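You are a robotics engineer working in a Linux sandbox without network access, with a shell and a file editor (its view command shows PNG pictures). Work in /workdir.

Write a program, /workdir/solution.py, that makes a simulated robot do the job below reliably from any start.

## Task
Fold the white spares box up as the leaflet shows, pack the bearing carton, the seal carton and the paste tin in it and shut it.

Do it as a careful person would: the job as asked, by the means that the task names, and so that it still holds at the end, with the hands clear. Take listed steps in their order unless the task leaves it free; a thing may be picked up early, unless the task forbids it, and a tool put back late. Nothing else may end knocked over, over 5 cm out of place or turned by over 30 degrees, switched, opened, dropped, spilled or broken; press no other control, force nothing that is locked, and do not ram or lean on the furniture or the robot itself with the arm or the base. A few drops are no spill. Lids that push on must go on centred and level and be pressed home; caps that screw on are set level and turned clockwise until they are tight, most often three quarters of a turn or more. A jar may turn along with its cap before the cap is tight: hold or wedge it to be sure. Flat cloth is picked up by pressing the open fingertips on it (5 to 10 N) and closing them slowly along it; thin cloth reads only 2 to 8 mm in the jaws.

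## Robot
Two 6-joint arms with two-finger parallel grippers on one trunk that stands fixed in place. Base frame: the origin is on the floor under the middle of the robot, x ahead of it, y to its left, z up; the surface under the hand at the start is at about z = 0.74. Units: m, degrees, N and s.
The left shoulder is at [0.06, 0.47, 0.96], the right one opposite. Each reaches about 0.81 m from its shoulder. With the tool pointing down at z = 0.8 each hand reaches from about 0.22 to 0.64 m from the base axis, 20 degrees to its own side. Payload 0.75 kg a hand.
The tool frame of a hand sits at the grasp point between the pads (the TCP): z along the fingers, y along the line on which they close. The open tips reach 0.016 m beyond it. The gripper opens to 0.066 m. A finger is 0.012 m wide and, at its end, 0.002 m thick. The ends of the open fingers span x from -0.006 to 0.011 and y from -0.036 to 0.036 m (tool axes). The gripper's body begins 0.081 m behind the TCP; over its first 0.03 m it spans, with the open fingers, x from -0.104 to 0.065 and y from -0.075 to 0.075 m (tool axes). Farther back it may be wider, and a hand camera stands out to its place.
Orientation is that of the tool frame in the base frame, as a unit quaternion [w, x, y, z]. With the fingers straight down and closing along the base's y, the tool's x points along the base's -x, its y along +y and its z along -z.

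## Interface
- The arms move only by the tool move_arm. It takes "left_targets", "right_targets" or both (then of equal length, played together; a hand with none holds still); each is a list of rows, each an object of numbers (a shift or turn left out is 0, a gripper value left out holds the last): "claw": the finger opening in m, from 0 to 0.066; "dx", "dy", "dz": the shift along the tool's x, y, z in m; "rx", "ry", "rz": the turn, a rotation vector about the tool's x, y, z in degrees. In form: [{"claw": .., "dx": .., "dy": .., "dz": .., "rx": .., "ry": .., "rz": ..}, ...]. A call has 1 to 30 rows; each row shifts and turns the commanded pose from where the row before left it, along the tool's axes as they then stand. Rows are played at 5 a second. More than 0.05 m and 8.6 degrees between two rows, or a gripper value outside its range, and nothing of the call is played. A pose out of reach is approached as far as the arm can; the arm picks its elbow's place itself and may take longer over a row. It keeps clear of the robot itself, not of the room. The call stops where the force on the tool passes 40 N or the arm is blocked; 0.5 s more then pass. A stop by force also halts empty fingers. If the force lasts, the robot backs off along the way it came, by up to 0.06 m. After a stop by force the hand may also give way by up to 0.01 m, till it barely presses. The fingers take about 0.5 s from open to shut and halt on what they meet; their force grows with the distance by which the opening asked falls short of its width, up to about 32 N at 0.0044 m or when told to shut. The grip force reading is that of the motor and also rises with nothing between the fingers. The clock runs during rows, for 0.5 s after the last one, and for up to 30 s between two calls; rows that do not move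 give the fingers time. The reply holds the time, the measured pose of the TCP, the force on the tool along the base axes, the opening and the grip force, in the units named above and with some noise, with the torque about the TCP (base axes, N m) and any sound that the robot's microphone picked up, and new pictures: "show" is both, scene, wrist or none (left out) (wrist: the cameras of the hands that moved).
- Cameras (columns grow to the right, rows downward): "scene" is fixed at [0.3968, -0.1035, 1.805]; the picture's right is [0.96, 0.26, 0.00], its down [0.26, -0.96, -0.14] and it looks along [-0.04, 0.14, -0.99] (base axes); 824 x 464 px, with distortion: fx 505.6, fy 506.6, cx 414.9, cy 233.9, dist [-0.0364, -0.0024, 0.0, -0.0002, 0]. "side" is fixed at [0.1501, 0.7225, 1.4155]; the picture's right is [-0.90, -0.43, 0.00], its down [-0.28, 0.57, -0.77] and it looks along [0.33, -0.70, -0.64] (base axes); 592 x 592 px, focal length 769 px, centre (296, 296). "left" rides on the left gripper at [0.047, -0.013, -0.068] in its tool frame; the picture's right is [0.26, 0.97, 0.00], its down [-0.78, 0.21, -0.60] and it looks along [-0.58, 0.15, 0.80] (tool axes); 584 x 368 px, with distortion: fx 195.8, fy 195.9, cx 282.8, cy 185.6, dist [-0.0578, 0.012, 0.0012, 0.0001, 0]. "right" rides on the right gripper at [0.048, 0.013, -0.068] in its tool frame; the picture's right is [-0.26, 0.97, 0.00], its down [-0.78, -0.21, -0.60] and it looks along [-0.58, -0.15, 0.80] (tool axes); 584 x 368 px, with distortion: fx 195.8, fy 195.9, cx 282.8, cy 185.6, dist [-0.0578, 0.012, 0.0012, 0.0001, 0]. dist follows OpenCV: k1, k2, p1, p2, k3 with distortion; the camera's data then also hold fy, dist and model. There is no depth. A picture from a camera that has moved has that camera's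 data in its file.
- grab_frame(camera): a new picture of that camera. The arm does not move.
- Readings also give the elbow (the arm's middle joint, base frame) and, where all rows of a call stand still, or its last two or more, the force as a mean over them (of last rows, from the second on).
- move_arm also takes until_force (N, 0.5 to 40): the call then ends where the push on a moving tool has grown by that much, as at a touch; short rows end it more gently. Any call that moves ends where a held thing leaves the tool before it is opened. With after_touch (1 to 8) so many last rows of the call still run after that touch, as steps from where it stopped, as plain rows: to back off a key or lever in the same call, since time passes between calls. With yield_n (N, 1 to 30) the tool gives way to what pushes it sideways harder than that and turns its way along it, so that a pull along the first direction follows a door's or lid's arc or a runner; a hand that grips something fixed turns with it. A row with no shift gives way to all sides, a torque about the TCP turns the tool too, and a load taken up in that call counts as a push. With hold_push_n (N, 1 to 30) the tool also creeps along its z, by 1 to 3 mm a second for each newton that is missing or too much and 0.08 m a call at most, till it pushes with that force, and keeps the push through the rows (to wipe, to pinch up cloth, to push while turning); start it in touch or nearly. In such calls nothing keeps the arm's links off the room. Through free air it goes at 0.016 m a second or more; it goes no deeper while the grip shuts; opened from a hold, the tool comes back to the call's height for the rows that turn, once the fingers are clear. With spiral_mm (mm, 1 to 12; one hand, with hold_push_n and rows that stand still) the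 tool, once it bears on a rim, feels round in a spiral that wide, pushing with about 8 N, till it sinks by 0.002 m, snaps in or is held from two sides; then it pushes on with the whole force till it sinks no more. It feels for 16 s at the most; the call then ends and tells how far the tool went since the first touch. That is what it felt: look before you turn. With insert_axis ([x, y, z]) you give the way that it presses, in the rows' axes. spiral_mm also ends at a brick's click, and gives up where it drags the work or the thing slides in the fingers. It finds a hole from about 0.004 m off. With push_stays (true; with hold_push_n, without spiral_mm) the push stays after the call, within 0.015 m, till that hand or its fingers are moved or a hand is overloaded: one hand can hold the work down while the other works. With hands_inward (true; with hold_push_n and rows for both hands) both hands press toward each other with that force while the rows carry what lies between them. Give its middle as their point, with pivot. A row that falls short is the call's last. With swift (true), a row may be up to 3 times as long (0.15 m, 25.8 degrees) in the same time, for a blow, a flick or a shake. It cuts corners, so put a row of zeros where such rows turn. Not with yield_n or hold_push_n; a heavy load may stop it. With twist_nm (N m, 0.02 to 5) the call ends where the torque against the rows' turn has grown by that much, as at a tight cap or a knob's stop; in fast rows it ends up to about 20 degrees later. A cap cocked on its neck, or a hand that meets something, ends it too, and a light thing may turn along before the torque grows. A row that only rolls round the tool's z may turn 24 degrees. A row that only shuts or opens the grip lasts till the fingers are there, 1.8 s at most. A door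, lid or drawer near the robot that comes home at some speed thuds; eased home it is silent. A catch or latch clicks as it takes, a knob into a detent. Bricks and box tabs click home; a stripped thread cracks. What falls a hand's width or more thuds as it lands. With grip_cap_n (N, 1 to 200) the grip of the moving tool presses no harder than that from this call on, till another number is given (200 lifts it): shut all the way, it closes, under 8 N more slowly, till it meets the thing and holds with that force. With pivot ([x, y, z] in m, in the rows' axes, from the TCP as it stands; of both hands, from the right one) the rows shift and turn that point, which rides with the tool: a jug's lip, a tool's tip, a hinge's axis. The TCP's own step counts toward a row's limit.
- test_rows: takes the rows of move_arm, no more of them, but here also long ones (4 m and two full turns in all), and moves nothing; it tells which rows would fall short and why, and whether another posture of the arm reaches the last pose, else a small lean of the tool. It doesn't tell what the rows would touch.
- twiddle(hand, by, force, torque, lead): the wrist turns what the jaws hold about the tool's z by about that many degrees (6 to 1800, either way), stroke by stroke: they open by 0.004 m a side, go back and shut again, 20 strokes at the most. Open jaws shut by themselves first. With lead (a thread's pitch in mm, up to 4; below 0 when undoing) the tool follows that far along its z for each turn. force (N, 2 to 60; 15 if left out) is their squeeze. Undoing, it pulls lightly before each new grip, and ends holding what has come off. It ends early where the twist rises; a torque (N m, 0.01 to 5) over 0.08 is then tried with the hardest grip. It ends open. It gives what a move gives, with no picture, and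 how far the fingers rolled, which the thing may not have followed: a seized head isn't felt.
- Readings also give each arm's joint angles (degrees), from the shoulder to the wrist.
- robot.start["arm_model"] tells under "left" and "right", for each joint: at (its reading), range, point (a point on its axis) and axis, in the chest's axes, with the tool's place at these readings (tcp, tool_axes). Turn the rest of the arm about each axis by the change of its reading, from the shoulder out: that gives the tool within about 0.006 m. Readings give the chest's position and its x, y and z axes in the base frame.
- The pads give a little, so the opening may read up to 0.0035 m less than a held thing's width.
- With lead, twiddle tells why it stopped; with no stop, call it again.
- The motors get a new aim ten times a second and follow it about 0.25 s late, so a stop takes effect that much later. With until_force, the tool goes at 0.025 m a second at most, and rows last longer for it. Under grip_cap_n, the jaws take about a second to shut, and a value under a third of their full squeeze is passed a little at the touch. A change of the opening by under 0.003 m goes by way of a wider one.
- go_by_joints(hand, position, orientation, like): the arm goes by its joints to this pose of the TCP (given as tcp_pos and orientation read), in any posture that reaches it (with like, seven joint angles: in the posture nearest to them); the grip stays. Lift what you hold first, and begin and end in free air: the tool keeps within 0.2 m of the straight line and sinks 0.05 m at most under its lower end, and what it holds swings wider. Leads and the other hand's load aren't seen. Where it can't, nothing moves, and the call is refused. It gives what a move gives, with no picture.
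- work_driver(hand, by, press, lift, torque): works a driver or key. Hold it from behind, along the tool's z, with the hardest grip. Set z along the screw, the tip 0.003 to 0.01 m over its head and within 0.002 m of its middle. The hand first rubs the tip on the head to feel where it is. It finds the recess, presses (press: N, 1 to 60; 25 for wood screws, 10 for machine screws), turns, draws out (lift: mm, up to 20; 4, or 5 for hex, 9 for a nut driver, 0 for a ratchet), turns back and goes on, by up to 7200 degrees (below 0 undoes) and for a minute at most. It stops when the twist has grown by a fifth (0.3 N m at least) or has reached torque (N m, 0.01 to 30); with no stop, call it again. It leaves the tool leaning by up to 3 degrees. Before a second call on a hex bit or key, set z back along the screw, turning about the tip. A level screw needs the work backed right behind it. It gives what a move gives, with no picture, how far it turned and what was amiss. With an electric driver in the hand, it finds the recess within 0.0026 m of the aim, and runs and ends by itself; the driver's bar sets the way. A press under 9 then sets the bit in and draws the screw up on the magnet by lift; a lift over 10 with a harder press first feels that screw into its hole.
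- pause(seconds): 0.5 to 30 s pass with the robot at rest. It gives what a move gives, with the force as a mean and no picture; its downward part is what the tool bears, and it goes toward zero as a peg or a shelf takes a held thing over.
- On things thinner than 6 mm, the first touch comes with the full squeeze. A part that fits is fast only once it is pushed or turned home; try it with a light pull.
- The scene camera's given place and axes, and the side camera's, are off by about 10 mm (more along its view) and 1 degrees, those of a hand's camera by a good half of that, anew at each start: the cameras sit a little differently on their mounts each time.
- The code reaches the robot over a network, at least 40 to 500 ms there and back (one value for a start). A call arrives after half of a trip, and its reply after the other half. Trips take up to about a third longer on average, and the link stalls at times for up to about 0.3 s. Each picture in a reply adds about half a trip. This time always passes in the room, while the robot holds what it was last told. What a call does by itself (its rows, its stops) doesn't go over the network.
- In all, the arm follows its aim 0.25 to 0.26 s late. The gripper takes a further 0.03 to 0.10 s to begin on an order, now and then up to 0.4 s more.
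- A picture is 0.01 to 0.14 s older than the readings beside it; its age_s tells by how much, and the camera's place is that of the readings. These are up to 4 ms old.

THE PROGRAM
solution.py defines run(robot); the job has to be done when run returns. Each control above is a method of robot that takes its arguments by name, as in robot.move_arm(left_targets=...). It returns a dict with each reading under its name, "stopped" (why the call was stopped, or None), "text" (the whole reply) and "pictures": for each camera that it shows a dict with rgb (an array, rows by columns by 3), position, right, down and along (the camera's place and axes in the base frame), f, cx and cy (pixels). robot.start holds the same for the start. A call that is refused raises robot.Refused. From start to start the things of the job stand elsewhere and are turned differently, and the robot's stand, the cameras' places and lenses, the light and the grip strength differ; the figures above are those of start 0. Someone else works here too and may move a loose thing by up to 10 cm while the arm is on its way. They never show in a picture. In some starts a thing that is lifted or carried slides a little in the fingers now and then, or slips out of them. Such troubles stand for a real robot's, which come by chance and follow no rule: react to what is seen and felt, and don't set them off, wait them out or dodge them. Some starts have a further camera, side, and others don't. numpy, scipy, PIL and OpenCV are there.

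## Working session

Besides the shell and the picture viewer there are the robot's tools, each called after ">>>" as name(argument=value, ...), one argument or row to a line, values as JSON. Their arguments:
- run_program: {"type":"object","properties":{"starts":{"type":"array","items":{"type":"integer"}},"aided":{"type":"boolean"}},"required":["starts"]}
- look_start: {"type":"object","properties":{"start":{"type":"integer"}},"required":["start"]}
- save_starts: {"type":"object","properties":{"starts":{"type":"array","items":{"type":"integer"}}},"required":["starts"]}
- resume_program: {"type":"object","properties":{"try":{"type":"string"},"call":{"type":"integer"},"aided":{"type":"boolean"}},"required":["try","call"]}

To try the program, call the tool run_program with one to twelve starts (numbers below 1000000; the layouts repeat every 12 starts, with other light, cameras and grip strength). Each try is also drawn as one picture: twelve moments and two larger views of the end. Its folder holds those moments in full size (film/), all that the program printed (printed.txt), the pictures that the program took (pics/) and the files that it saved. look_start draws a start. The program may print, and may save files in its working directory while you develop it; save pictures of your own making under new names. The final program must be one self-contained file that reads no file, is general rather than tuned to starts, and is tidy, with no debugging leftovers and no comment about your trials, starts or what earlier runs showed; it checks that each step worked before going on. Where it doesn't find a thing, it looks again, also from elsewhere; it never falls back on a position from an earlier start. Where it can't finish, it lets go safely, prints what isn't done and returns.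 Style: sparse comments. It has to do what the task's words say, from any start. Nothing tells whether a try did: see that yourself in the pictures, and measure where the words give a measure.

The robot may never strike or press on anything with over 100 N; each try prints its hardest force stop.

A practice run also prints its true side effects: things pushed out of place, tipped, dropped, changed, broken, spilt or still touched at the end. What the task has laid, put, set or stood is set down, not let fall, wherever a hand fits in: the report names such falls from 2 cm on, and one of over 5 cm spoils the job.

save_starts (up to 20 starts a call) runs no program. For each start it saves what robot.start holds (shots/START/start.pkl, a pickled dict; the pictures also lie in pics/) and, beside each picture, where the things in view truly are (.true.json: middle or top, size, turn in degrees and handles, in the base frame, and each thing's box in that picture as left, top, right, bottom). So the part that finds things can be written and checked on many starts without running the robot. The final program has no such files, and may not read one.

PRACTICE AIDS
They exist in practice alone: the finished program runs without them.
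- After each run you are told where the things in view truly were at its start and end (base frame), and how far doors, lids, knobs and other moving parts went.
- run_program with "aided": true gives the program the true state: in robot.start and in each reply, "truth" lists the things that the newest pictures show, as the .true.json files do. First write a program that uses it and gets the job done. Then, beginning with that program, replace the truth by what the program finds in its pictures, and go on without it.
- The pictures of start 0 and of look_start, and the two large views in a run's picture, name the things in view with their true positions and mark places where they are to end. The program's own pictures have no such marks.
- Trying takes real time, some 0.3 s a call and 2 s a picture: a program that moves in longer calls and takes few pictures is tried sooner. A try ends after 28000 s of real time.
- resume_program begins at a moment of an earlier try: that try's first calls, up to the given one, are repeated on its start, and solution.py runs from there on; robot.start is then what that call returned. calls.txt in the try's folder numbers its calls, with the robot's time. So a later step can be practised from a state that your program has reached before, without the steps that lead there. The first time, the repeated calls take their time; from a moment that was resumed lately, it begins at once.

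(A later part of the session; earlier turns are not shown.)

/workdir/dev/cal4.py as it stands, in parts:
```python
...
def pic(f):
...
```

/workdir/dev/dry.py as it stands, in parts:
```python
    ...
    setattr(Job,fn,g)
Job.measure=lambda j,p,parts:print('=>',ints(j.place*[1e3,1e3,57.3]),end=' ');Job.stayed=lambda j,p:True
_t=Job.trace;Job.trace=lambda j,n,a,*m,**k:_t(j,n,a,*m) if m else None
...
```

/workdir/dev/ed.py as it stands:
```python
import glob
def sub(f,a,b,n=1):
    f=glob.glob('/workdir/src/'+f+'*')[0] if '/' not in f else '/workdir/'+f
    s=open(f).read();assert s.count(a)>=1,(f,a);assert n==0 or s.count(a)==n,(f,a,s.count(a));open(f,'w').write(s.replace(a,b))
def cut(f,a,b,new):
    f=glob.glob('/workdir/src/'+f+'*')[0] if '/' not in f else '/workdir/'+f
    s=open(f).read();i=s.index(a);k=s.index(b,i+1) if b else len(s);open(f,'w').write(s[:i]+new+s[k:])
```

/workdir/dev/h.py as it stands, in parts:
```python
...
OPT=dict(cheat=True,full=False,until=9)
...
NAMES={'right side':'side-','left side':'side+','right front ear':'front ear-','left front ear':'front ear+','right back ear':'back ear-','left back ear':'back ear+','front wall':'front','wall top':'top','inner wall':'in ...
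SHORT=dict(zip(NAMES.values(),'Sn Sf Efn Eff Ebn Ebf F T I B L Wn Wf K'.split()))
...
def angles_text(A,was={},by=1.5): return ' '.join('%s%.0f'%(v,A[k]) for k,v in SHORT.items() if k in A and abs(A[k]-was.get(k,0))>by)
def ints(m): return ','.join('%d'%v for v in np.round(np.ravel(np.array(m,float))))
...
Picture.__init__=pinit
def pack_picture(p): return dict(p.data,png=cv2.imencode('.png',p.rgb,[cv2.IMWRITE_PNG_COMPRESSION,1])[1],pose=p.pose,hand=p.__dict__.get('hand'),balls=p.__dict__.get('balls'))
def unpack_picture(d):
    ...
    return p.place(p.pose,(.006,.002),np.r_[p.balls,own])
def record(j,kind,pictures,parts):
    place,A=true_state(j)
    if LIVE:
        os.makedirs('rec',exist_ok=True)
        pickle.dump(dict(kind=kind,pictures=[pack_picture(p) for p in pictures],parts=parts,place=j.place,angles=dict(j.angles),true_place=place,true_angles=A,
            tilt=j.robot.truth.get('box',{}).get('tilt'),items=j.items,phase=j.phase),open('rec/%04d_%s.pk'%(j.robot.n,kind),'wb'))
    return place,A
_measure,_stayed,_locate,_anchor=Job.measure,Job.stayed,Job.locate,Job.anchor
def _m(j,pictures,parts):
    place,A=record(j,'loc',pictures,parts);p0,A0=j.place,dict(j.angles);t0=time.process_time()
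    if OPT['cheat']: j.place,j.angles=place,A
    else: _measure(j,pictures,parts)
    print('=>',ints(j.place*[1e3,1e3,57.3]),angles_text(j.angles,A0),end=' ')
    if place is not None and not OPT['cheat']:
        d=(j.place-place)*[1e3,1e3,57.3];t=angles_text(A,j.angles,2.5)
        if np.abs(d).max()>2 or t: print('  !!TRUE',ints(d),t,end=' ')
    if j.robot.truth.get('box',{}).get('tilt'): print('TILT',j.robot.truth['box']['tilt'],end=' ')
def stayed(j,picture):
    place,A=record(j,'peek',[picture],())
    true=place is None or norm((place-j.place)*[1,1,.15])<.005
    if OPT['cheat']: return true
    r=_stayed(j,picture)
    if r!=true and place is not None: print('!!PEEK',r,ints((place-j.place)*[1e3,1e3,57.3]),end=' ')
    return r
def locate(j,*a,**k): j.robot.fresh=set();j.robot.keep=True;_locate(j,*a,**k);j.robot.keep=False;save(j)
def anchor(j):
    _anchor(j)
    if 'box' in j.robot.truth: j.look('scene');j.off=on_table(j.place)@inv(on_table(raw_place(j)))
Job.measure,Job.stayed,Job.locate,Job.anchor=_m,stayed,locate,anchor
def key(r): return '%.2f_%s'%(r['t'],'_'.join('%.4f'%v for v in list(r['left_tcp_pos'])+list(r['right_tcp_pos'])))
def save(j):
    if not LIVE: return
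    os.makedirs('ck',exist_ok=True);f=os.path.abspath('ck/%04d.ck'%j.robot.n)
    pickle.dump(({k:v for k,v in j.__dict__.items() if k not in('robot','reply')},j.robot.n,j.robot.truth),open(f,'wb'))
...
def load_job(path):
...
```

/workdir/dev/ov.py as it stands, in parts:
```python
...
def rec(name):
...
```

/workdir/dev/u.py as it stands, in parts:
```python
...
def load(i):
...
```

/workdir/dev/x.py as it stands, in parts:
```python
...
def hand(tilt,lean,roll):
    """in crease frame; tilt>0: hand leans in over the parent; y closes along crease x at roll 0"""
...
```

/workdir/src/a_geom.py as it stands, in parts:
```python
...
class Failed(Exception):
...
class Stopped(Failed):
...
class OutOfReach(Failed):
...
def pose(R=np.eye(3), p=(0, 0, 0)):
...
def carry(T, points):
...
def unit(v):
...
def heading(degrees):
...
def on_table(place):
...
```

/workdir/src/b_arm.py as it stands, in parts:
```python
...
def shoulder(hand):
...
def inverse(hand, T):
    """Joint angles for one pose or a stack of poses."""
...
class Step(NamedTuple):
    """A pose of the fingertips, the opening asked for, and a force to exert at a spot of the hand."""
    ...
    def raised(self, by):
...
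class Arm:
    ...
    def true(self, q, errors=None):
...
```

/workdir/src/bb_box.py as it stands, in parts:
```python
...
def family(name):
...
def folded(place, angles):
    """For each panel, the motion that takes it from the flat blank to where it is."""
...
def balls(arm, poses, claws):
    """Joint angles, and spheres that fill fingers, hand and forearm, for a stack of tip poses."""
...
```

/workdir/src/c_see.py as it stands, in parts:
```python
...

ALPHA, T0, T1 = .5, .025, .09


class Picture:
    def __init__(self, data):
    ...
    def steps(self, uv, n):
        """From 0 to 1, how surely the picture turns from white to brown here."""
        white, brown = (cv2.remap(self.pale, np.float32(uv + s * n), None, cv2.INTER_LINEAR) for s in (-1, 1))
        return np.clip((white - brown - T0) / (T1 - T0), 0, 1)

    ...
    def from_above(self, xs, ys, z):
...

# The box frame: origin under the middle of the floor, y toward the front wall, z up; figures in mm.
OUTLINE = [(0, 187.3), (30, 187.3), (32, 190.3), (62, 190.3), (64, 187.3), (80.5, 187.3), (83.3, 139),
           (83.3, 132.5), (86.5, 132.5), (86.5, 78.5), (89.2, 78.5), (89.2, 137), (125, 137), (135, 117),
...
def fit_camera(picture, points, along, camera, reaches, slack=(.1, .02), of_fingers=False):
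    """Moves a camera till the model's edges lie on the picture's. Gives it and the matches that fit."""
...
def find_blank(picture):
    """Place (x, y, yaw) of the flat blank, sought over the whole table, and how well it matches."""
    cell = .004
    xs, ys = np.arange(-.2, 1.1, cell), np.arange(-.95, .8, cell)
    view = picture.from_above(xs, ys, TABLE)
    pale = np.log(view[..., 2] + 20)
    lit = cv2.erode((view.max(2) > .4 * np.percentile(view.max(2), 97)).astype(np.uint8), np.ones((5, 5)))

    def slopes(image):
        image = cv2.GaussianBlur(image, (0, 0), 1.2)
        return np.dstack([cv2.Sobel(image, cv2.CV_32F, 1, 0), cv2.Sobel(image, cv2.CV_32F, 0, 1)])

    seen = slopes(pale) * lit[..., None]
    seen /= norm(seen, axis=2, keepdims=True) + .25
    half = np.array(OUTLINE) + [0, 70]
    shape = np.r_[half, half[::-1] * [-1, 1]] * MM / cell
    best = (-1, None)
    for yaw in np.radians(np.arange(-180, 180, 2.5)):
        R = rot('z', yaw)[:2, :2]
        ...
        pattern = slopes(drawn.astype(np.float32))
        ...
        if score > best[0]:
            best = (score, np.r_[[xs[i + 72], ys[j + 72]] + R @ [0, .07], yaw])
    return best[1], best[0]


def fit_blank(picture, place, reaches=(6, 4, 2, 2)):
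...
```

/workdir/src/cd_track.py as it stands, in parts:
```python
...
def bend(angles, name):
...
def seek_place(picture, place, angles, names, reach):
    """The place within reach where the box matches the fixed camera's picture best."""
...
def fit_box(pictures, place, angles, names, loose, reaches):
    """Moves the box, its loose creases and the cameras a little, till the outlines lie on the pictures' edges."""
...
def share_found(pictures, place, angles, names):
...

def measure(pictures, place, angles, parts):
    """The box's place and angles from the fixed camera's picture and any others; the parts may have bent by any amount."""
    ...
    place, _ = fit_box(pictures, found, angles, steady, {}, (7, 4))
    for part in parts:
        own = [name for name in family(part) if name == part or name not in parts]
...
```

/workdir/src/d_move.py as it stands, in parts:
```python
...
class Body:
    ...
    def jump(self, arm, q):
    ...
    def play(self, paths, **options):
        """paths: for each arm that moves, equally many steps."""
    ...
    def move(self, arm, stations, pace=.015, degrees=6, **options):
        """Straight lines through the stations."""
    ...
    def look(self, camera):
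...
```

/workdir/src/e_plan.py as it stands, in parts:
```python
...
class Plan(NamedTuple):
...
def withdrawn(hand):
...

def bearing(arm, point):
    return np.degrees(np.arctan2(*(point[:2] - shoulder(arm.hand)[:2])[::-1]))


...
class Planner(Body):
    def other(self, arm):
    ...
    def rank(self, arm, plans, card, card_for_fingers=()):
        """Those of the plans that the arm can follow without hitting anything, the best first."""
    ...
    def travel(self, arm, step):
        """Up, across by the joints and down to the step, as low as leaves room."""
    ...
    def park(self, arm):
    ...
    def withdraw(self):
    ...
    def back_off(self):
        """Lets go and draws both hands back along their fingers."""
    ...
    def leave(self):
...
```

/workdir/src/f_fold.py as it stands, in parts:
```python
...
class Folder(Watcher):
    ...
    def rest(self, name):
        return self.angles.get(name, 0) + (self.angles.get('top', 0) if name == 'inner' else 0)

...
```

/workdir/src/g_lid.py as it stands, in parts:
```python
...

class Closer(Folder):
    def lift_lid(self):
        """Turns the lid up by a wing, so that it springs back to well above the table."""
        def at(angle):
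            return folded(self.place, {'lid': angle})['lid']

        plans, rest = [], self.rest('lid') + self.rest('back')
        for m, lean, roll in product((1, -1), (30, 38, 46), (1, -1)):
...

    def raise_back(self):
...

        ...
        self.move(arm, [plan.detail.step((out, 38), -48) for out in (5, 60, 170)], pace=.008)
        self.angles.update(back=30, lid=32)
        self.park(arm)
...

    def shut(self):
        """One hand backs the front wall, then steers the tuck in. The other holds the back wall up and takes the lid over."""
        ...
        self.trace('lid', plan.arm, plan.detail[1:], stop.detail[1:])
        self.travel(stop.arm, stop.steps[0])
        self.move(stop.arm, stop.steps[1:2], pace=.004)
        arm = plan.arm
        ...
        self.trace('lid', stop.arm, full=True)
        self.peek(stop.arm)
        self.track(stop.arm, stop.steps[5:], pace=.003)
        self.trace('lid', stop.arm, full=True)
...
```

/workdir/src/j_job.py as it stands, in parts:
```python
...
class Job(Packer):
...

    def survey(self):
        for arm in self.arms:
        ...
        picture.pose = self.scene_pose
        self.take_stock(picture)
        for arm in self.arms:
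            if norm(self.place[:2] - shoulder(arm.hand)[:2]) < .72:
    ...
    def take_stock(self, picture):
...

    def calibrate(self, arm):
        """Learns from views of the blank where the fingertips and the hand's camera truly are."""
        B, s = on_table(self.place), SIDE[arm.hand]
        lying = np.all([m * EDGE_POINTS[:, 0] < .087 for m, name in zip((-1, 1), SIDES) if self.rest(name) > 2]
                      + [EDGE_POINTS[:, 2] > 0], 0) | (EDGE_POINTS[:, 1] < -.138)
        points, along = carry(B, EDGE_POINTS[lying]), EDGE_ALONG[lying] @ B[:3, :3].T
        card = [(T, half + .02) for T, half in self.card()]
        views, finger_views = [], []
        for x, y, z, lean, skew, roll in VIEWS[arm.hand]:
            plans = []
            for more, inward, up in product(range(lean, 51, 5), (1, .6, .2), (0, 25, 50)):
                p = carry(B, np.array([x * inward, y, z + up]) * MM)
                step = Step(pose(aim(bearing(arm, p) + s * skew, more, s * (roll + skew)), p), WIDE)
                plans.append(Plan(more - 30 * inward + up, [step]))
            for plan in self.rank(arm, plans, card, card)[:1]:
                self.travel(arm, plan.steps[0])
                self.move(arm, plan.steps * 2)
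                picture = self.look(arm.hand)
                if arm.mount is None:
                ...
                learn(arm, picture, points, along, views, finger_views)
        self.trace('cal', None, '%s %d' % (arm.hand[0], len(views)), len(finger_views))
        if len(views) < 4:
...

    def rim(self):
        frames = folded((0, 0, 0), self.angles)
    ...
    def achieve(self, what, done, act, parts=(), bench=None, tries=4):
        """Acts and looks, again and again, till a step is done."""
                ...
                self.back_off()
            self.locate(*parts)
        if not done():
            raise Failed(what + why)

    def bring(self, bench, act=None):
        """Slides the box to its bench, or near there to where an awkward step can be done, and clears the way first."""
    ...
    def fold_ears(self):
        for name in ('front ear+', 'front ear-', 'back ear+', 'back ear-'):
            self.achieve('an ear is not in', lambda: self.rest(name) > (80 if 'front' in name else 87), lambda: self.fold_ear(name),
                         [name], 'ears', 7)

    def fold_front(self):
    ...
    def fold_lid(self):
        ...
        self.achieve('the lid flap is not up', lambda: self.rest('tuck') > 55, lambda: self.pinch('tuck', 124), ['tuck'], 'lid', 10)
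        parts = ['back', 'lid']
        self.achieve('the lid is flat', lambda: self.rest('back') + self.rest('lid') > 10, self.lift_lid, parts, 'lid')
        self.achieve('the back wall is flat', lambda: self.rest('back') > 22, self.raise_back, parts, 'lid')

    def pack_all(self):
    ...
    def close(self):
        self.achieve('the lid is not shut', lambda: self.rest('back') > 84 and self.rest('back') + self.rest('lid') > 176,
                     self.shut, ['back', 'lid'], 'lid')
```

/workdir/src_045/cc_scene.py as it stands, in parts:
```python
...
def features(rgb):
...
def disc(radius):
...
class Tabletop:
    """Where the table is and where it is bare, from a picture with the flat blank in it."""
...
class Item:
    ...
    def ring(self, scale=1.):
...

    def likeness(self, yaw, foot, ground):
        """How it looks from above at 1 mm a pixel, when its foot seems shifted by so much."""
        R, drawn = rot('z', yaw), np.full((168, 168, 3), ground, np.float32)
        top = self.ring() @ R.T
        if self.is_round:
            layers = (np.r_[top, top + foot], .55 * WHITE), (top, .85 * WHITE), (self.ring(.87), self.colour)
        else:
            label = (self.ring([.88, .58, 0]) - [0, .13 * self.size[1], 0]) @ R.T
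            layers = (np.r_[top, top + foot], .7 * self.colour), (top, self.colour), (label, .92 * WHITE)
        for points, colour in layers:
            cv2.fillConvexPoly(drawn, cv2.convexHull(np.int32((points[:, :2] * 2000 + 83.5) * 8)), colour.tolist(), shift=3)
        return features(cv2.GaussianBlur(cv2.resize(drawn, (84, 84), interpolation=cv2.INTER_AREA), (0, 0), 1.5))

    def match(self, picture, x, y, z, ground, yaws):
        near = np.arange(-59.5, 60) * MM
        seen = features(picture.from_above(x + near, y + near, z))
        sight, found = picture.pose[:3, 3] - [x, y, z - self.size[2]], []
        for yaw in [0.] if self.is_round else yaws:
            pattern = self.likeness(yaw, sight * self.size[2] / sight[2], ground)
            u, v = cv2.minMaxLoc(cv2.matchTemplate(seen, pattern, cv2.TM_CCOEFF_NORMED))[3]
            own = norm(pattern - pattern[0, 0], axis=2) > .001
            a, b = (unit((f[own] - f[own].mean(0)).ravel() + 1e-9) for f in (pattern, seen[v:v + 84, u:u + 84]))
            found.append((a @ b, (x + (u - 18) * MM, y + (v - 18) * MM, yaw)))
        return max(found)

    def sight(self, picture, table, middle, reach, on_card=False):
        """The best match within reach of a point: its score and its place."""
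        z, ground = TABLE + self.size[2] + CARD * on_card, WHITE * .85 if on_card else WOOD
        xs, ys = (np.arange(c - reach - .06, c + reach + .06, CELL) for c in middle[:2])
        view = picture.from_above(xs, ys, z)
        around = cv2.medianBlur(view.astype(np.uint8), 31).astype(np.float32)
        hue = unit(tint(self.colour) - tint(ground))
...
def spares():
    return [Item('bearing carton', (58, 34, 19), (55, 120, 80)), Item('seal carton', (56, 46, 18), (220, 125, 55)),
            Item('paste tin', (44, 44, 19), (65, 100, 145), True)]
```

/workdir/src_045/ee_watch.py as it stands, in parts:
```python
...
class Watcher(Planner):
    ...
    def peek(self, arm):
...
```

```bash
cd /workdir && cat > dev/it.py <<'E'
"""items in wrist pictures of 047"""
from cal4 import *
j=load_job('047_start14/0897')
for n,k,on in[(956,2,0),(960,2,0),(974,2,0),(988,2,0),(1002,2,0),(1016,2,0),(1035,2,1),(1045,1,0),(1061,1,1),(1071,0,0),(1089,0,1),(1089,1,1),(1089,2,1),(1035,0,1),(1035,1,1)]:
    p=pic('/workdir/runs/047_start14/pics/%d_left.png'%n);a=j.left
    q=inverse('left',p.given@inv(a.mount)@inv(TIP));p.pose=a.true(q)@a.eye();it=j.items[k]
    t=time.process_time();s,x=it.sight(p,j.table,j.place if on else it.place,.11 if on else .03,bool(on));print(n,it.name[:4],'%.2f'%s,ints(x*[1e3,1e3,57.3]),'%.2fs'%(time.process_time()-t),end=' | ')
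E
dev/py dev/it.py; echo; time dev/py dev/sc.py 'range(12)'
dev/py - <<'E'
from ed import *
cut('cc_',"            u, v = cv2.minMaxLoc(cv2.matchTemplate(seen","        return max(found)","""            own = cv2.dilate(np.uint8(norm(pattern - pattern[0, 0], axis=2) > .001), disc(1))
            scores = cv2.matchTemplate(seen, pattern, cv2.TM_CCOEFF_NORMED, mask=own)
            _, score, _, (u, v) = cv2.minMaxLoc(np.where(np.abs(scores) < 1, scores, 0))
            found.append((score, (x + (u - 18) * MM, y + (v - 18) * MM, yaw)))
""")
E
dev/py dev/it.py; echo; time dev/py dev/sc.py 'range(12)'
```

```text
956 past 0.79 283,216,0 0.02s | 960 past 0.43 280,216,0 0.02s | 974 past 0.34 278,217,0 0.02s | 988 past 0.49 281,216,0 0.02s | 1002 past 0.43 280,216,0 0.02s | 1016 past 0.69 287,217,0 0.02s | 1035 past 0.68 411,-27,0 0.02s | 1045 seal 0.79 637,279,23 0.21s | 1061 seal 0.65 377,22,2 0.84s | 1071 bear 0.64 390,271,165 0.33s | 1089 bear 0.72 447,27,0 0.22s | 1089 seal 0.66 376,22,2 0.85s | 1089 past 0.55 411,-27,0 0.02s | 1035 bear 0.00 0,0,0 0.01s | 1035 seal 0.23 548,-74,72 0.84s | 
0  | 0.84(3,-3,-1) | 0.92(2,-4,0) | 0.88(3,-2,0)   1  | 0.77(1,-6,1) | 0.92(-1,-5,1) | 0.91(-2,-6,0)
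2  | 0.86(1,-4,0) | 0.81(-3,-3,11) | 0.91(1,-3,0)   3  | 0.88(-5,6,0) | 0.89(-7,4,0) | 0.83(-9,3,0)
4  | 0.82(-1,-2,1) | 0.90(-3,-1,0) | 0.88(-1,-2,0)   5  | 0.79(2,5,0) | 0.92(4,-1,0) | 0.90(3,2,0)
6  | 0.62(-6,-3,0) | 0.62(-25,-420,-27) | 0.79(-5,-5,0)   7  | 0.67(-2,3,0) | 0.83(0,3,0) | 0.90(0,3,0)
8  | 0.82(-2,2,0) | 0.57(-115,-478,60) | 0.32(-224,-616,0)   9  | 0.81(4,-2,-2) | 0.91(3,-4,-1) | 0.93(4,-3,0)
10  | 0.81(2,-5,-1) | 0.87(4,-5,0) | 0.63(4,-3,0)   11  | 0.85(-1,2,0) | 0.76(-4,-1,0) | 0.89(2,1,0)
956 past 0.80 283,216,0 0.03s | 960 past 0.74 286,214,0 0.03s | 974 past 0.74 285,214,0 0.03s | 988 past 0.75 286,214,0 0.03s | 1002 past 0.75 286,214,0 0.03s | 1016 past 0.82 285,214,0 0.03s | 1035 past 0.68 411,-27,0 0.04s | 1045 seal 0.79 637,279,23 0.51s | 1061 seal 0.66 375,23,2 1.99s | 1071 bear 0.65 390,271,165 0.81s | 1089 bear 0.72 447,27,0 0.80s | 1089 seal 0.65 376,23,2 1.95s | 1089 past 0.55 411,-27,0 0.04s | 1035 bear 0.00 0,0,0 0.01s | 1035 seal 0.23 549,-74,72 1.97s | 
0  | 0.85(3,-3,-1) | 0.92(2,-4,0) | 0.88(3,-2,0)   1  | 0.76(1,-6,1) | 0.92(-1,-5,1) | 0.91(-2,-6,0)
2  | 0.86(1,-4,0) | 0.80(-3,-3,11) | 0.91(1,-3,0)   3  | 0.88(-5,6,0) | 0.89(-7,4,0) | 0.83(-10,3,0)
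4  | 0.82(-1,-2,1) | 0.89(-3,-1,0) | 0.88(-1,-1,0)   5  | 0.79(2,5,0) | 0.92(4,-1,0) | 0.91(3,2,0)
6  | 0.62(-6,-3,0) | 0.61(-25,-420,-27) | 0.81(-5,-4,0)   7  | 0.66(-2,3,0) | 0.82(-1,2,0) | 0.91(0,3,0)
8  | 0.82(-3,1,0) | 0.56(-116,-480,58) | 0.32(-223,-616,0)   9  | 0.81(4,-2,-2) | 0.90(3,-4,-1) | 0.93(4,-3,0)
10  | 0.81(2,-6,0) | 0.86(4,-5,0) | 0.63(4,-2,0)   11  | 0.85(-2,2,0) | 0.75(-4,-1,0) | 0.89(2,1,0)
real	0m34.330s
user	0m33.986s
sys	0m0.292s

real	0m47.081s
user	0m46.845s
sys	0m0.224s
```

```bash
cd /workdir && cat > dev/it2.py <<'E'
from cal4 import *
j=load_job('047_start14/0897');ims=[];near=np.arange(-41.5,42)*MM
def show(p,it,x,on):
    z=TABLE+it.size[2]+CARD*on;v=p.from_above(x[0]+near,x[1]+near,z);sight=p.pose[:3,3]-[x[0],x[1],z-it.size[2]]
    L=it.likeness(x[2],sight*it.size[2]/sight[2],WHITE*.85 if on else WOOD);g=L[...,2]/.8;l=np.exp(np.dstack([g+L[...,0],g,g-L[...,1]]))-5
    ims.append(np.vstack([v,l]).clip(0,255).astype(np.uint8)[...,::-1])
for n,k,on in[(956,2,0),(960,2,0),(1035,2,1),(1089,2,1),(1045,1,0),(1061,1,1),(1071,0,0),(1089,0,1)]:
    p=pic('/workdir/runs/047_start14/pics/%d_left.png'%n);a=j.left
    q=inverse('left',p.given@inv(a.mount)@inv(TIP));p.pose=a.true(q)@a.eye();it=j.items[k]
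    s,x=it.sight(p,j.table,j.place if on else it.place,.11 if on else .03,bool(on));show(p,it,x,on)
for i,k in[(6,0),(6,1),(8,1),(10,2),(7,0),(0,2)]:
    s,t=load(i);p=Picture(s['pictures']['scene']);place,_=find_blank(p);place,_=fit_blank(p,place,(8,6,4,4));tb=Tabletop(p,place);it=spares()[k];e,x=it.sight(p,tb,place,.6);show(p,it,x,0)
cv2.imwrite('/workdir/my/a.png',cv2.resize(np.vstack([np.hstack(ims[:7]),np.hstack(ims[7:])]),None,fx=2,fy=2))
E
dev/py dev/it2.py
```

```text
(no output)
```

View /workdir/my/a.png

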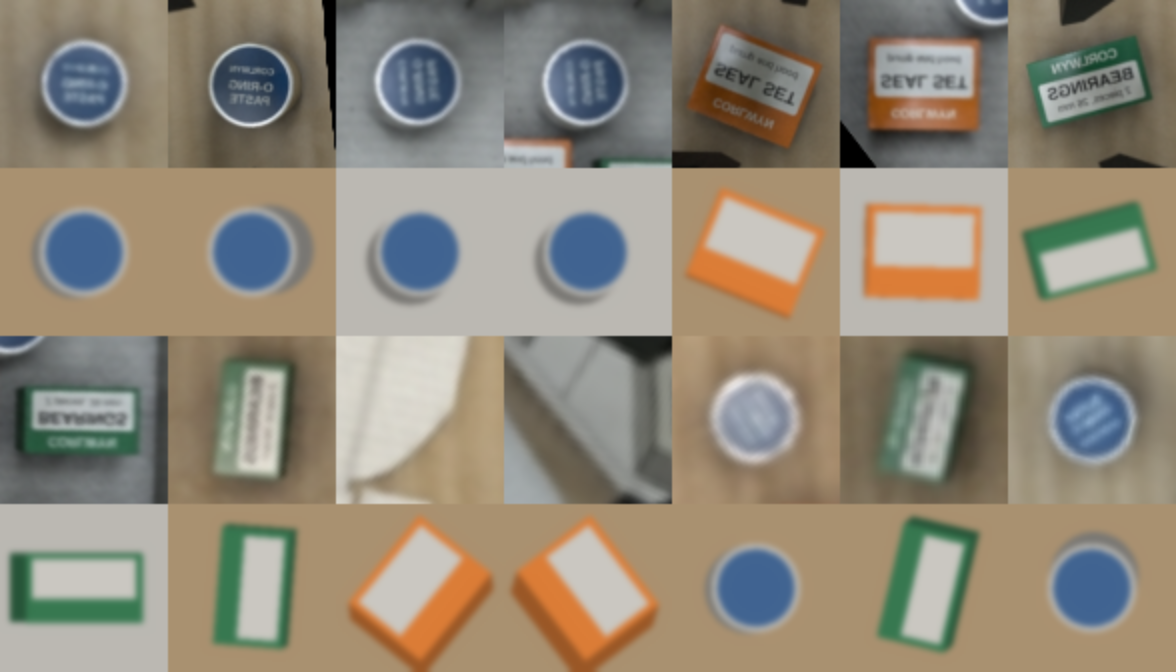

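```bash
cd /workdir && dev/py - <<'E'
from ed import *
cut('cc_',"    def likeness(self","    def sight(self",'''    def likeness(self, yaw, foot, ground):
        """How it looks from above at 1.5 mm a pixel, when its foot seems shifted by so much."""
        def strip(length, width, offset):
            return (self.ring([length, width, 0]) + [0, offset * self.size[1], 0]) @ rot('z', yaw).T

        top, drawn = strip(1, 1, 0), np.full((168, 168, 3), .75 * ground, np.float32)
        if self.is_round:
            layers = ((np.r_[top, top + foot], .6 * ground), (top, WHITE), (strip(.87, .87, 0), self.colour),
                      (strip(.6, .6, 0), .8 * self.colour + .2 * WHITE))
        else:
            layers = ((np.r_[top, top + foot], .6 * self.colour), (top, self.colour), (strip(.88, .58, -.13), .92 * WHITE),
                      (strip(.76, .18, -.04), .6 * WHITE), (strip(.55, .12, .32), .7 * self.colour + .3 * WHITE))
        for points, colour in layers:
            cv2.fillConvexPoly(drawn, cv2.convexHull(np.int32((points[:, :2] * 2000 + 83.5) * 8)), colour.tolist(), shift=3)
        return features(cv2.GaussianBlur(cv2.resize(drawn, (56, 56), interpolation=cv2.INTER_AREA), (0, 0), 1.2))

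    def match(self, picture, x, y, z, ground, yaws):
        near = np.arange(-39.5, 40) * 1.5 * MM
        seen = features(cv2.GaussianBlur(picture.from_above(x + near, y + near, z), (0, 0), .9))
        sight, found = picture.pose[:3, 3] - [x, y, z - self.size[2]], []
        for yaw in [0.] if self.is_round else yaws:
            pattern = self.likeness(yaw, sight * self.size[2] / sight[2], ground)
            own = norm(pattern - pattern[0, 0], axis=2) > .001
            scores = cv2.matchTemplate(seen, pattern, cv2.TM_CCOEFF_NORMED, mask=np.uint8(own))
            _, score, _, (u, v) = cv2.minMaxLoc(np.where(np.abs(scores) < 1, scores, 0))
            drawn, real = (f[own][:, :2] - f[own][:, :2].mean(0) for f in (pattern, seen[v:v + 56, u:u + 56]))
            vivid = (drawn * real).sum() / (drawn * drawn).sum()
            found.append((score - max(0, .3 - vivid), (x + near[u + 28] - .00075, y + near[v + 28] - .00075, yaw)))
        return max(found)

''')
sub('cc_',"(65, 100, 145), True","(55, 90, 140), True")
E
dev/py dev/it.py; echo; time dev/py dev/sc.py 'range(36)'
```

```text
956 past 0.91 283,215,0 0.02s | 960 past 0.81 286,214,0 0.02s | 974 past 0.81 286,214,0 0.02s | 988 past 0.82 286,214,0 0.02s | 1002 past 0.81 286,214,0 0.02s | 1016 past 0.73 286,214,0 0.03s | 1035 past 0.77 412,-27,0 0.03s | 1045 seal 0.80 637,279,23 0.35s | 1061 seal 0.80 376,23,0 0.38s | 1071 bear 0.73 390,270,167 0.34s | 1089 bear 0.84 448,28,0 0.26s | 1089 seal 0.80 376,23,0 0.27s | 1089 past 0.70 410,-27,0 0.02s | 1035 bear 0.00 0,0,0 0.01s | 1035 seal 0.00 0,0,0 0.79s | 
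0  | 0.90(2,-2,-1) | 0.94(3,-4,-2) | 0.95(4,-2,0)   1  | 0.82(0,-5,1) | 0.93(-1,-5,1) | 0.90(-2,-6,0)
2  | 0.91(2,-3,0) | 0.83(-2,-3,11) | 0.93(0,-3,0)   3  | 0.92(-4,6,0) | 0.92(-6,3,0) | 0.91(-9,3,0)
4  | 0.89(-1,-1,0) | 0.93(-3,-1,0) | 0.93(0,-1,0)   5  | 0.87(3,6,0) | 0.94(5,-1,-1) | 0.94(4,2,0)
6  | 0.76(-7,-2,2) | 0.47(-24,-423,-31) | 0.92(-4,-4,0)   7  | 0.79(-3,3,0) | 0.90(-1,2,0) | 0.95(0,4,0)
8  | 0.90(-2,2,0) | 0.55(17,0,4) | 0.21(138,-25,0)   9  | 0.89(4,-2,-2) | 0.92(3,-3,-1) | 0.93(4,-2,0)
10  | 0.86(3,-5,0) | 0.90(4,-4,0) | 0.80(3,-2,0)   11  | 0.94(-1,2,0) | 0.79(-4,-1,0) | 0.93(2,2,0)
12  | 0.82(-3,3,-1) | 0.93(0,6,1) | 0.90(-3,1,0)   13  | 0.82(3,1,0) | 0.93(2,0,0) | 0.90(2,-2,0)
14  | 0.91(2,1,0) | 0.83(2,2,11) | 0.93(-1,1,0)   15  | 0.91(0,1,0) | 0.93(-1,2,0) | 0.94(-1,1,0)
16  | 0.83(-2,-3,0) | 0.86(-6,-7,1) | 0.89(0,-5,0)   17  | 0.84(-2,0,1) | 0.93(-3,2,1) | 0.91(-3,2,0)
18  | 0.00(-429,-332,86) | 0.91(-1,1,-1) | 0.42(168,-37,0)   19  | 0.86(-1,-2,0) | 0.88(-2,-2,0) | 0.94(-2,0,0)
20  | 0.89(-4,-1,0) | 0.93(-4,-2,1) | 0.95(-3,-4,0)   21  | 0.90(1,4,0) | 0.93(3,1,-1) | 0.90(2,3,0)
22  | 0.90(-3,2,1) | 0.93(-5,0,0) | 0.93(-5,0,0)   23  | 0.87(10,-2,-2) | 0.49(204,169,-83) | 0.90(4,-7,0)
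24  | 0.87(0,2,-1) | 0.93(2,3,1) | 0.93(0,1,0)   25  | 0.86(2,-5,0) | 0.91(0,-4,1) | 0.91(-2,-5,0)
26  | 0.93(0,-1,0) | 0.93(-4,0,0) | 0.94(0,-2,0)   27  | 0.92(-7,4,1) | 0.93(-6,1,2) | 0.92(-7,-2,0)
28  | 0.37(-4,-17,-2) | 0.37(-36,-522,-29) | 0.38(220,-898,0)   29  | 0.83(4,-1,1) | 0.92(2,-5,-1) | 0.92(3,-4,0)
30  | 0.62(3,0,-4) | 0.92(1,-3,0) | 0.90(3,-3,0)   31  | 0.93(1,1,0) | 0.65(0,1,0) | 0.48(4,2,0)
32  | 0.71(0,4,0) | 0.79(2,1,0) | 0.36(139,-25,0)   33  | 0.88(6,4,0) | 0.94(6,0,-1) | 0.90(8,2,0)
34  | 0.89(0,-5,0) | 0.75(0,-5,1) | 0.93(1,-4,0)   35  | 0.85(1,0,0) | 0.93(0,0,0) | 0.93(0,-2,0)
real	1m52.739s
user	1m51.943s
sys	0m0.602s
```

```bash
cd /workdir && dev/py dev/ev.py '04[57]' | cut -c1-200 && dev/py - <<'E'
import pickle,numpy as np
R=pickle.load(open('/tmp/ev.pk','rb'))
by={}
for f,d,e,parts,t,T,s,sp in R:
    if parts: n=parts[0] if parts[0]!='back' else 'lid';by.setdefault(n.strip('+-'),[]).append((sp[n][0],sp[n][1],abs(e[n])))
for n,v in by.items(): v=np.array(v);print(n,len(v),'share',np.percentile(v[:,0],[0,10,50]).round(2),'sought',np.percentile(v[:,1],[0,10,50]).round(0),'maxerr',v[:,2].max().round(1))
print(np.sort([r[6][0][0] for r in R])[:10].round(2),np.sort([r[6][-1][0] for r in R])[:10].round(2))
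E
```

```text
045_start12/0176 0,0,0 *Ebf-37+40(0.6/8) s 0.97 0.93
045_start12/0272 -1,0,0 *Ebn-39+48(0.7/6) s 0.94 0.97
045_start12/0726 -1,0,0 *K19-3(0.9/62) s 0.77 0.81
045_start12/0923 -1,1,0 *B30+8(0.7/10) *L32-17(0.2/1) s 0.58 0.63
045_start12/0983 -1,6,0 *B90-5(0.5/11) *L92+5(0.9/13) s 0.88 0.76
045_start14/0225 0,1,0 *Sn13-3(1.0/49) s 0.99 0.91
045_start14/0254 -1,0,0 *Ebn-21+17(0.7/8) s 0.97 0.91
045_start14/0534 0,0,0 F52+38(0.3/0) I143+35(0.3/1) s 0.73 0.92
045_start14/0606 0,0,0 I114+29(0.6/17) s 0.71 0.77
045_start19/0110 0,0,0 *Sf32-4(0.9/19) s 0.99 0.80
045_start19/0177 1,0,0 *Ebf-37+44(0.6/8) s 0.97 0.94
045_start19/0683 0,0,0 *Wn88+3(0.9/73) s 0.78 0.89
045_start19/0987 1,2,-1 *B12-17(0.9/12) *L40+11(0.2/3) s 0.75 0.69
045_start19/1035 3,-42,-2 F64+27(0.1/5) I117+62(0.0/0) *B14+20(0.4/7) *L37+48(0.0/9) s 0.52 0.48
045_start19/1065 1,2,0 F14+48(0.6/10) I104+12(0.2/78) *L31+4(0.4/2) K71-7(0.8/22) s 0.76 0.67
045_start19/1100 2,-1,0 *B5-3(0.8/14) *L39+4(0.6/2) s 0.79 0.75
045_start23/0366 0,-1,0 *Efn-38+31(0.4/32) s 0.95 0.79
047_start14/0658 -1,1,0 *Wn34-4(0.8/24) s 0.73 0.76
047_start14/0842 -1,1,0 *L25+4(0.7/2) s 0.65 0.82
047_start14/1096 0,-4,0 *B88+4(0.4/19) s 0.64 0.59
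189 t 0.73 place med [-0.2  0.1  0.1] p90 [0.8 0.8 0.4] share p5/50 [[0.61, 0.81], [0.71, 0.85]]
F n4 0.4/0.9; I n3 -1.0/1.6; B n11 0.5/17.2; L n11 3.6/16.6; K n11 -1.8/2.2; Sf n18 -0.5/2.1; Eff n10 0.7/1.3; Ebf n9 0.7/41.1; Wf n16 0.4/1.4; Sn n33 -0.7/1.8; Efn n12 0.7/1.4; Ebn n20 -0.4/3.7; Wn n
side 51 share [0.71 0.76 0.91] sought [20. 24. 63.] maxerr 4.3
front ear 9 share [0.78 0.81 0.87] sought [34. 34. 39.] maxerr 1.5
back ear 16 share [0.67 0.68 0.76] sought [24. 25. 31.] maxerr 1.1
inner 3 share [0.91 0.91 0.92] sought [53. 58. 76.] maxerr 1.8
front 4 share [0.03 0.21 0.68] sought [8. 8. 8.] maxerr 1.0
wing 43 share [0.67 0.81 0.91] sought [24. 42. 69.] maxerr 3.8
tuck 11 share [0.81 0.83 0.87] sought [41. 57. 70.] maxerr 2.6
lid 11 share [0.01 0.13 0.58] sought [2. 2. 2.] maxerr 48.4
[0.49 0.49 0.49 0.5  0.5  0.5  0.5  0.5  0.52 0.58] [0.48 0.59 0.63 0.65 0.65 0.67 0.68 0.69 0.71 0.71]
```

```bash
cd /workdir && cat > dev/pk.py <<'E'
from ov import *
from multiprocessing import Pool
def one(f):
    r=rec(f);p=r['pictures'][0];rng=np.random.default_rng(len(f)+int(f[-12:-8]));out=[]
    true=norm((r['true_place']-r['place'])*[1,1,.15])
    for d in(0,.012,.025,.06):
        pl=r['place']+np.r_[d*heading(rng.uniform(0,360)),0];p.pose=p.start
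        q,_=fit_box([p],pl,r['angles'],NAMED,{},(8,4,2));out+=[*share_found([p],q,r['angles'],NAMED),1e3*norm((q-pl)*[1,1,.15])]
    return [true*1e3]+out
fs=sorted(glob.glob('/workdir/runs/%s*/rec/*peek.pk'%sys.argv[1]))
R=np.array(Pool(2).map(one,fs));np.set_printoptions(precision=2)
for k in range(4): print('share',np.percentile(R[:,1+3*k],[0,5,25,50,75,95,100]),'sought',np.percentile(R[:,2+3*k],[0,5,50]),'moved',np.percentile(R[:,3+3*k],[5,50,95,100]),'pass',np.mean((R[:,1+3*k]>.5)&(R[:,3+3*k]<6)))
for f,r in zip(fs,R):
    if r[1]<.5 or r[3]>6: print(f[14:],r[:4])
E
time dev/py dev/pk.py '04[57]'
```

```text
share [0.16 0.66 0.84 0.93 0.97 0.99 0.99] sought [ 7.17 32.43 93.87] moved [0.5  1.31 3.26 8.29] pass 0.9723756906077348
share [0.01 0.18 0.44 0.84 0.96 0.99 0.99] sought [ 4.7  31.63 93.5 ] moved [ 2.17 10.7  12.67 21.64] pass 0.022099447513812154
share [0.   0.03 0.14 0.23 0.4  0.97 0.99] sought [ 9.6  38.98 96.  ] moved [ 1.86 10.36 23.56 24.88] pass 0.0
share [0.   0.   0.04 0.09 0.18 0.35 0.49] sought [ 3.46 33.63 98.18] moved [ 0.83  6.02 16.7  37.36] pass 0.0
045_start12/rec/0453_peek.pk [ 0.    0.36 32.42  5.78]
045_start12/rec/0955_peek.pk [ 2.4   0.16 79.71  8.29]
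045_start19/rec/0443_peek.pk [ 0.    0.4  32.43  5.87]
047_start14/rec/0821_peek.pk [0.26 0.49 7.17 4.81]
047_start14/rec/1068_peek.pk [ 3.72  0.25 37.21  8.04]
real	0m12.196s
user	0m21.756s
sys	0m0.625s
```

```bash
cd /workdir && cat > src/ee_watch.py <<'E'
# ---------------------------------------------------------------- watching

def near(a, b, within):
    return norm((a - b) * [1, 1, .15]) < within


class Watcher(Planner):
    def view(self, point, across=np.zeros(3), far=.19, earlier=()):
        """A picture of a point, if possible at right angles to `across` and from elsewhere than the earlier ones."""
        found, card = [], self.card()
        for arm in (a for a in self.arms if a.ready):
            plans, eye = [], arm.eye()[:3, 3]
            ray = unit([.024, 0, 0] - eye)
            for lean, skew, roll, more in product(range(0, 41, 10), (-40, 0, 40), (0, -90, 90), (0, .04, .09)):
                R = aim(bearing(arm, point) + skew, lean, roll)
                sight = R @ ray
                cost = (.3 * lean + .03 * (abs(skew) + abs(roll)) + 250 * more + 50 * (sight @ across + .2 * norm(across)) ** 2
                        + 60 * max(0, sight[2] + .7) + 6 * arm.at_rest + 20 * norm(point - shoulder(arm.hand))
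                        + sum(80 * max(0, sight @ unit(point - p.pose[:3, 3]) - .6) for p in earlier))
                plans.append(Plan(cost, [Step(pose(R, point - R @ eye - (far + more) * sight), WIDE)]))
            found += self.rank(arm, plans, card, [(T, half + .025) for T, half in card])[:1]
        if not found:
            raise OutOfReach('no hand camera can get near enough')
        plan = min(found, key=lambda p: p.cost)
        self.park(self.other(plan.arm))
        self.travel(plan.arm, plan.steps[0])
        return self.glance(plan.arm)

    def spheres(self, *arms):
        return np.concatenate([np.c_[balls(arm, arm.tip, arm.opening)[1], RADII] for arm in arms])

    def glance(self, arm):
        self.play({arm: [arm.step]})
        hidden = np.r_[self.spheres(self.other(arm)), self.spheres(arm)[:FINGERS]]
        return self.look(arm.hand).place(arm.tip @ arm.eye(), (.006, .002), hidden)

    def scene(self):
        return self.look('scene').place(self.scene_pose, (.0005, .0005), self.spheres(*self.arms))

    def locate(self, *parts):
        """Finds out where the box is now and how far these parts of it are folded."""
        name, pictures = (*parts, 'floor')[0], []
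        for attempt in range(3):
            T = folded(self.place, self.angles)[name]
            middle = carry(T, np.r_[np.mean(PANELS[name][3], 0) * MM, 0])
            try:
                if name in ('floor', 'lid', 'front'):
                    pictures.append(self.view(middle, far=.24, earlier=pictures))
                else:
                    pictures.append(self.view(middle, T[:3, 2], earlier=pictures))
            except OutOfReach:
                pass
            for arm in self.arms:
                self.park(arm)
            if attempt:
                self.withdraw()
            whole, part = self.measure([self.scene()] + pictures, parts)
            if whole > .55 and part > 8:
                return
        if whole < .4:
            raise Failed('the box cannot be made out')

    def measure(self, pictures, parts):
        """Tells what share of the box's outlines was found, and how many points of the first part's."""
        place, angles = measure(pictures, self.place, self.angles, parts)
        whole, _ = share_found(pictures, place, angles, NAMED)
        share, sought = share_found(pictures, place, angles, family((*parts, 'floor')[0]))
        if whole > .4:
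            self.place, self.angles = place, angles
        return whole, share * sought * (share > .45)

    def stayed(self, picture):
        place, _ = fit_box([picture], self.place, self.angles, NAMED, {}, (8, 4, 2))
        if share_found([picture], place, self.angles, NAMED)[0] > .6:
            return near(place, self.place, .006)
        place, share = find_box(self.scene(), self.place, self.angles, NAMED)
        return share < .55 or near(place, self.place, .008)

    def peek(self, arm):
        if not self.stayed(self.glance(arm)):
            raise Stopped('the box is not where it was')


E
dev/py - <<'E'
from ed import *
cut('cd_',"def measure(","    for part in parts:",'''def find_box(picture, place, angles, names):
    found = []
    for reach in (.035, .15):
        there, _ = fit_box([picture], seek_place(picture, place, angles, names, reach), angles, names, {}, (3,))
        found.append((there, share_found([picture], there, angles, names)[0]))
        if found[-1][1] > .6:
            break
    return max(found, key=lambda f: f[1])


def measure(pictures, place, angles, parts):
    """The box's place and angles from the fixed camera's picture and any others; the parts may have bent by any amount."""
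    steady = [name for name in NAMED if not any(name in family(part) for part in parts)]
    place, _ = fit_box(pictures, find_box(pictures[0], place, angles, steady)[0], angles, steady, {}, (7, 4))
''')
sub('c_s',"ALPHA, T0, T1 = .5, .025, .09\n\n\n","")
sub('c_s',"ALPHA *",".5 *")
sub('c_s',"(white - brown - T0) / (T1 - T0)","(white - brown - .025) / .065")
sub('c_s',"# The box frame: origin under the middle of the floor, y toward the front wall, z up; figures in mm.\n","")
sub('g_',"        self.peek(stop.arm)\n","")
sub('g_',"        self.travel(stop.arm, stop.steps[0])\n","        self.travel(stop.arm, stop.steps[0].raised(.03))\n        self.peek(stop.arm)\n        self.move(stop.arm, stop.steps[:1])\n")
sub('g_',"back=30, lid=32","back=40, lid=37")
cut('j_',"    def survey(self)","        self.take_stock(picture)\n        for arm",'''    def sight_blank(self):
        for arm in (None, self.right, self.left, None):
            if arm:
                self.jump(arm, lookout(arm.hand))
            picture = self.look(arm.hand if arm else 'scene')
            if arm:
                self.jump(arm, withdrawn(arm.hand))
            place, share = fit_blank(picture, find_blank(picture), (8, 6, 4, 4))
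            self.trace('see', None, 'blank', share, place)
            if share > .3:
                return place
        raise Failed('the flat box is nowhere to be seen')

    def survey(self):
        for arm in self.arms:
            self.jump(arm, withdrawn(arm.hand))
            arm.at_rest = True
        self.place = self.sight_blank()
        B, picture = on_table(self.place), self.look('scene')
        self.scene_pose, _ = fit_camera(picture, carry(B, EDGE_POINTS), EDGE_ALONG @ B[:3, :3].T, picture.given,
                                        (8, 6, 4, 2, 2), (.012, .012))
        picture.pose = self.scene_pose
''')
sub('c_s',"    return best[1], best[0]","    return best[1]")
sub('c_s',"sought over the whole table, and how well it matches.","sought over the whole table.")
sub('e_p',"def bearing(",'''def lookout(hand):
    return np.radians([-50 * SIDE[hand], -8, 80, 0, 112, 0])


def bearing(''')
sub('j_','''    def calibrate(self, arm):
        """Learns from views of the blank where the fingertips and the hand's camera truly are."""
''','''    def calibrate(self, arm):
        for _ in range(3):
            views = self.study(arm)
            self.park(arm)
            place, share = find_box(self.scene(), self.place, self.angles, NAMED)
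            self.trace('cal', None, '%s %d' % (arm.hand[0], views), share, place - self.place)
            if share > .55 and not near(place, self.place, .005):
                self.place = place
            elif views >= 4:
                arm.ready = True
                return
            arm.errors = np.zeros(21)
            arm.step = Step(arm.tip, WIDE)
        raise Failed(f'the {arm.hand} hand cannot see the blank well enough')

    def study(self, arm):
        """Learns from views of the blank where the fingertips and the hand's camera truly are."""
''')
cut('j_',"        self.trace('cal', None, '%s %d' % (arm.hand[0], len(views))","    def rim(","        return len(views)\n\n")
cut('j_',"            self.locate(*parts)\n        if not done","    def bring(",'''            self.check(*parts)
        if not done():
            raise Failed(what + why)

    def check(self, *parts):
        for _ in range(2):
            try:
                return self.locate(*parts)
            except Stopped:
                self.back_off()
        self.locate(*parts)

''')
sub('j_',"""'back ear-'):
""","""'back ear-'):
            self.check(name)
""")
sub('j_',"""        parts = ['back', 'lid']
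        self.achieve('the lid is flat', lambda: self.rest('back') + self.rest('lid') > 10, self.lift_lid, parts, 'lid')
        self.achieve('the back wall is flat', lambda: self.rest('back') > 22, self.raise_back, parts, 'lid')
""","""        self.achieve('the lid is flat', lambda: self.lid_slope() > 10, self.lift_lid, ['lid', 'back'], 'lid')
        self.achieve('the back wall is flat', lambda: self.lid_slope() > 60, self.raise_back, ['lid', 'back'], 'lid')
        self.check('front')
        self.fold_front()
""")
cut('j_',"        self.achieve('the lid is not shut'",None,"""        self.achieve('the lid is not shut', lambda: self.rest('back') > 76 and self.lid_slope() > 174, self.shut, ['lid', 'back'], 'lid')


def run(robot):
    job = Job(robot)
    try:
        for step in (job.survey, job.fold_sides, job.fold_ears, job.fold_front, job.fold_lid, job.pack_all, job.close):
            step()
    except (Failed, robot.Refused) as trouble:
        job.leave()
        print(f'Not done: {trouble}. The box is not packed and shut.')
""")
sub('g_',"self.rest('lid') + self.rest('back')","self.lid_slope()")
sub('g_',"self.rest('back') + self.rest('lid')","self.lid_slope()")
sub('g_',"class Closer(Folder):\n","class Closer(Folder):\n    def lid_slope(self):\n        return self.rest('back') + self.rest('lid')\n\n")
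sub('f_',"        return self.angles.get(name, 0) + (self.angles.get('top', 0) if name == 'inner' else 0)","        return bend(self.angles, name)")
# harness
cut('dev/h.py',"def pack_picture","def record",'''_place=Picture.place
def pplace(s,*a): s.placed=a;return _place(s,*a)
Picture.place=pplace
def pack_picture(p): return dict(p.data,png=cv2.imencode('.png',p.rgb,[cv2.IMWRITE_PNG_COMPRESSION,1])[1],placed=p.__dict__.get('placed',(p.pose,(.0005,.0005),[])))
def unpack_picture(d):
    p=Picture(dict(d,rgb=cv2.imdecode(d['png'],1)))
    if 'placed' in d: p.hand=None if d['placed'][1][0]<.001 else 1;return p.place(*d['placed'])
    p.pose=d['pose'];p.hand=d['hand'];p.balls=d.get('balls')
    if p.hand is None: return p.place(p.pose,(.0005,.0005),p.balls)
    own=np.c_[balls(Arm('left'),*p.hand)[1],RADII][:FINGERS]
    return p.place(p.pose,(.006,.002),np.r_[p.balls,own])
''')
cut('dev/h.py',"def _m(j","def locate",'''def _m(j,pictures,parts):
    place,A=record(j,'loc',pictures,parts);p0,A0=j.place,dict(j.angles);r=1,99
    if OPT['cheat'] is True: j.place,j.angles=place,A
    else: r=_measure(j,pictures,parts)
    print('=>',ints(j.place*[1e3,1e3,57.3]),angles_text(j.angles,A0,2.5),'%.2f/%d'%r,end=' ')
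    if place is not None and OPT['cheat'] is not True:
        d=(j.place-place)*[1e3,1e3,57.3];fresh=[v for k,v in NAMES.items() if k in j.robot.fresh and v!='top']
        e={n:bend(j.angles,n)-bend(A,n) for n in fresh};t=' '.join('%s%.0f'%(SHORT[n],bend(A,n)) for n in fresh if abs(e[n])>(3.5 if n in parts else 6))
        if np.abs(d).max()>2.5 or t: print('  !!TRUE',ints(d),t,end=' ')
        if OPT['cheat']=='rescue' and (np.abs(d).max()>8 or any(abs(e.get(n,0))>15 for n in parts[:1])): print('RESCUED',end=' ');j.place,j.angles=place,A
    if j.robot.truth.get('box',{}).get('tilt'): print('TILT',j.robot.truth['box']['tilt'],end=' ')
    return r
def stayed(j,picture):
    place,A=record(j,'peek',[picture],())
    true=place is None or norm((place-j.place)*[1,1,.15])<.005
    if OPT['cheat'] is True: return true
    r=_stayed(j,picture)
    if r!=true and place is not None: print('!!PEEK',r,ints((place-j.place)*[1e3,1e3,57.3]),end=' ')
    return r
_spot=Job.spot
def spot(j,item,picture,middle,reach):
    if reach<.5: record(j,'item',[picture],(item.name,middle,reach))
    return _spot(j,item,picture,middle,reach)
Job.spot=spot
''')
sub('dev/dry.py',"print('=>',ints(j.place*[1e3,1e3,57.3]),end=' ');","print('=>',ints(j.place*[1e3,1e3,57.3]),end=' ') or (1,99);")
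sub('dev/sc.py',"place,_=find_blank(p);","place=find_blank(p);")
sub('dev/cal4.py',"place,_=find_blank(p);","place=find_blank(p);")
E
grep -h -o 'blank [0-9.]* [0-9.]*' runs/04[45]*/log.txt | tr '\n' ';'; time dev/py dev/dry.py 045_start14/0048 | tail -5 | cut -c1-200; ls runs/045_start14/ck | head -3
```

```text
blank 0.84 0.62;blank 1.00 0.68;blank 0.69 0.68;blank 0.96 0.68;blank 0.81 0.59;blank 0.87 0.64;blank 0.81 0.69;blank 0.99 0.69;blank 0.64 0.55;blank 0.38 0.68;blank 0.64 0.63;blank 0.79 0.58;blank 0.84 0.62;blank 1.00 0.68;blank 0.69 0.68;blank 0.99 0.69;blank 0.64 0.55;blank 0.79 0.58;0077.ck
0098.ck
0117.ckTraceback (most recent call last):
  File "/workdir/dev/dry.py", line 53, in <module>
    N=int(sys.argv[1].split('start')[1].split('/')[0]);j0=load_job(sys.argv[1])
                                                          ~~~~~~~~^^^^^^^^^^^^^
  File "/workdir/dev/h.py", line 141, in load_job
    f=sorted(glob.glob('/workdir/runs/%s*/ck/*%s.ck'%tuple((path+'/').split('/')[:2])))[-1]
      ~~~~~~~~~~~~~~~~~~~~~~~~~~~~~~~~~~~~~~~~~~~~~~~~~~~~~~~~~~~~~~~~~~~~~~~~~~~~~~~~~^^^^
IndexError: list index out of range

real	0m0.656s
user	0m0.595s
sys	0m0.064s
```

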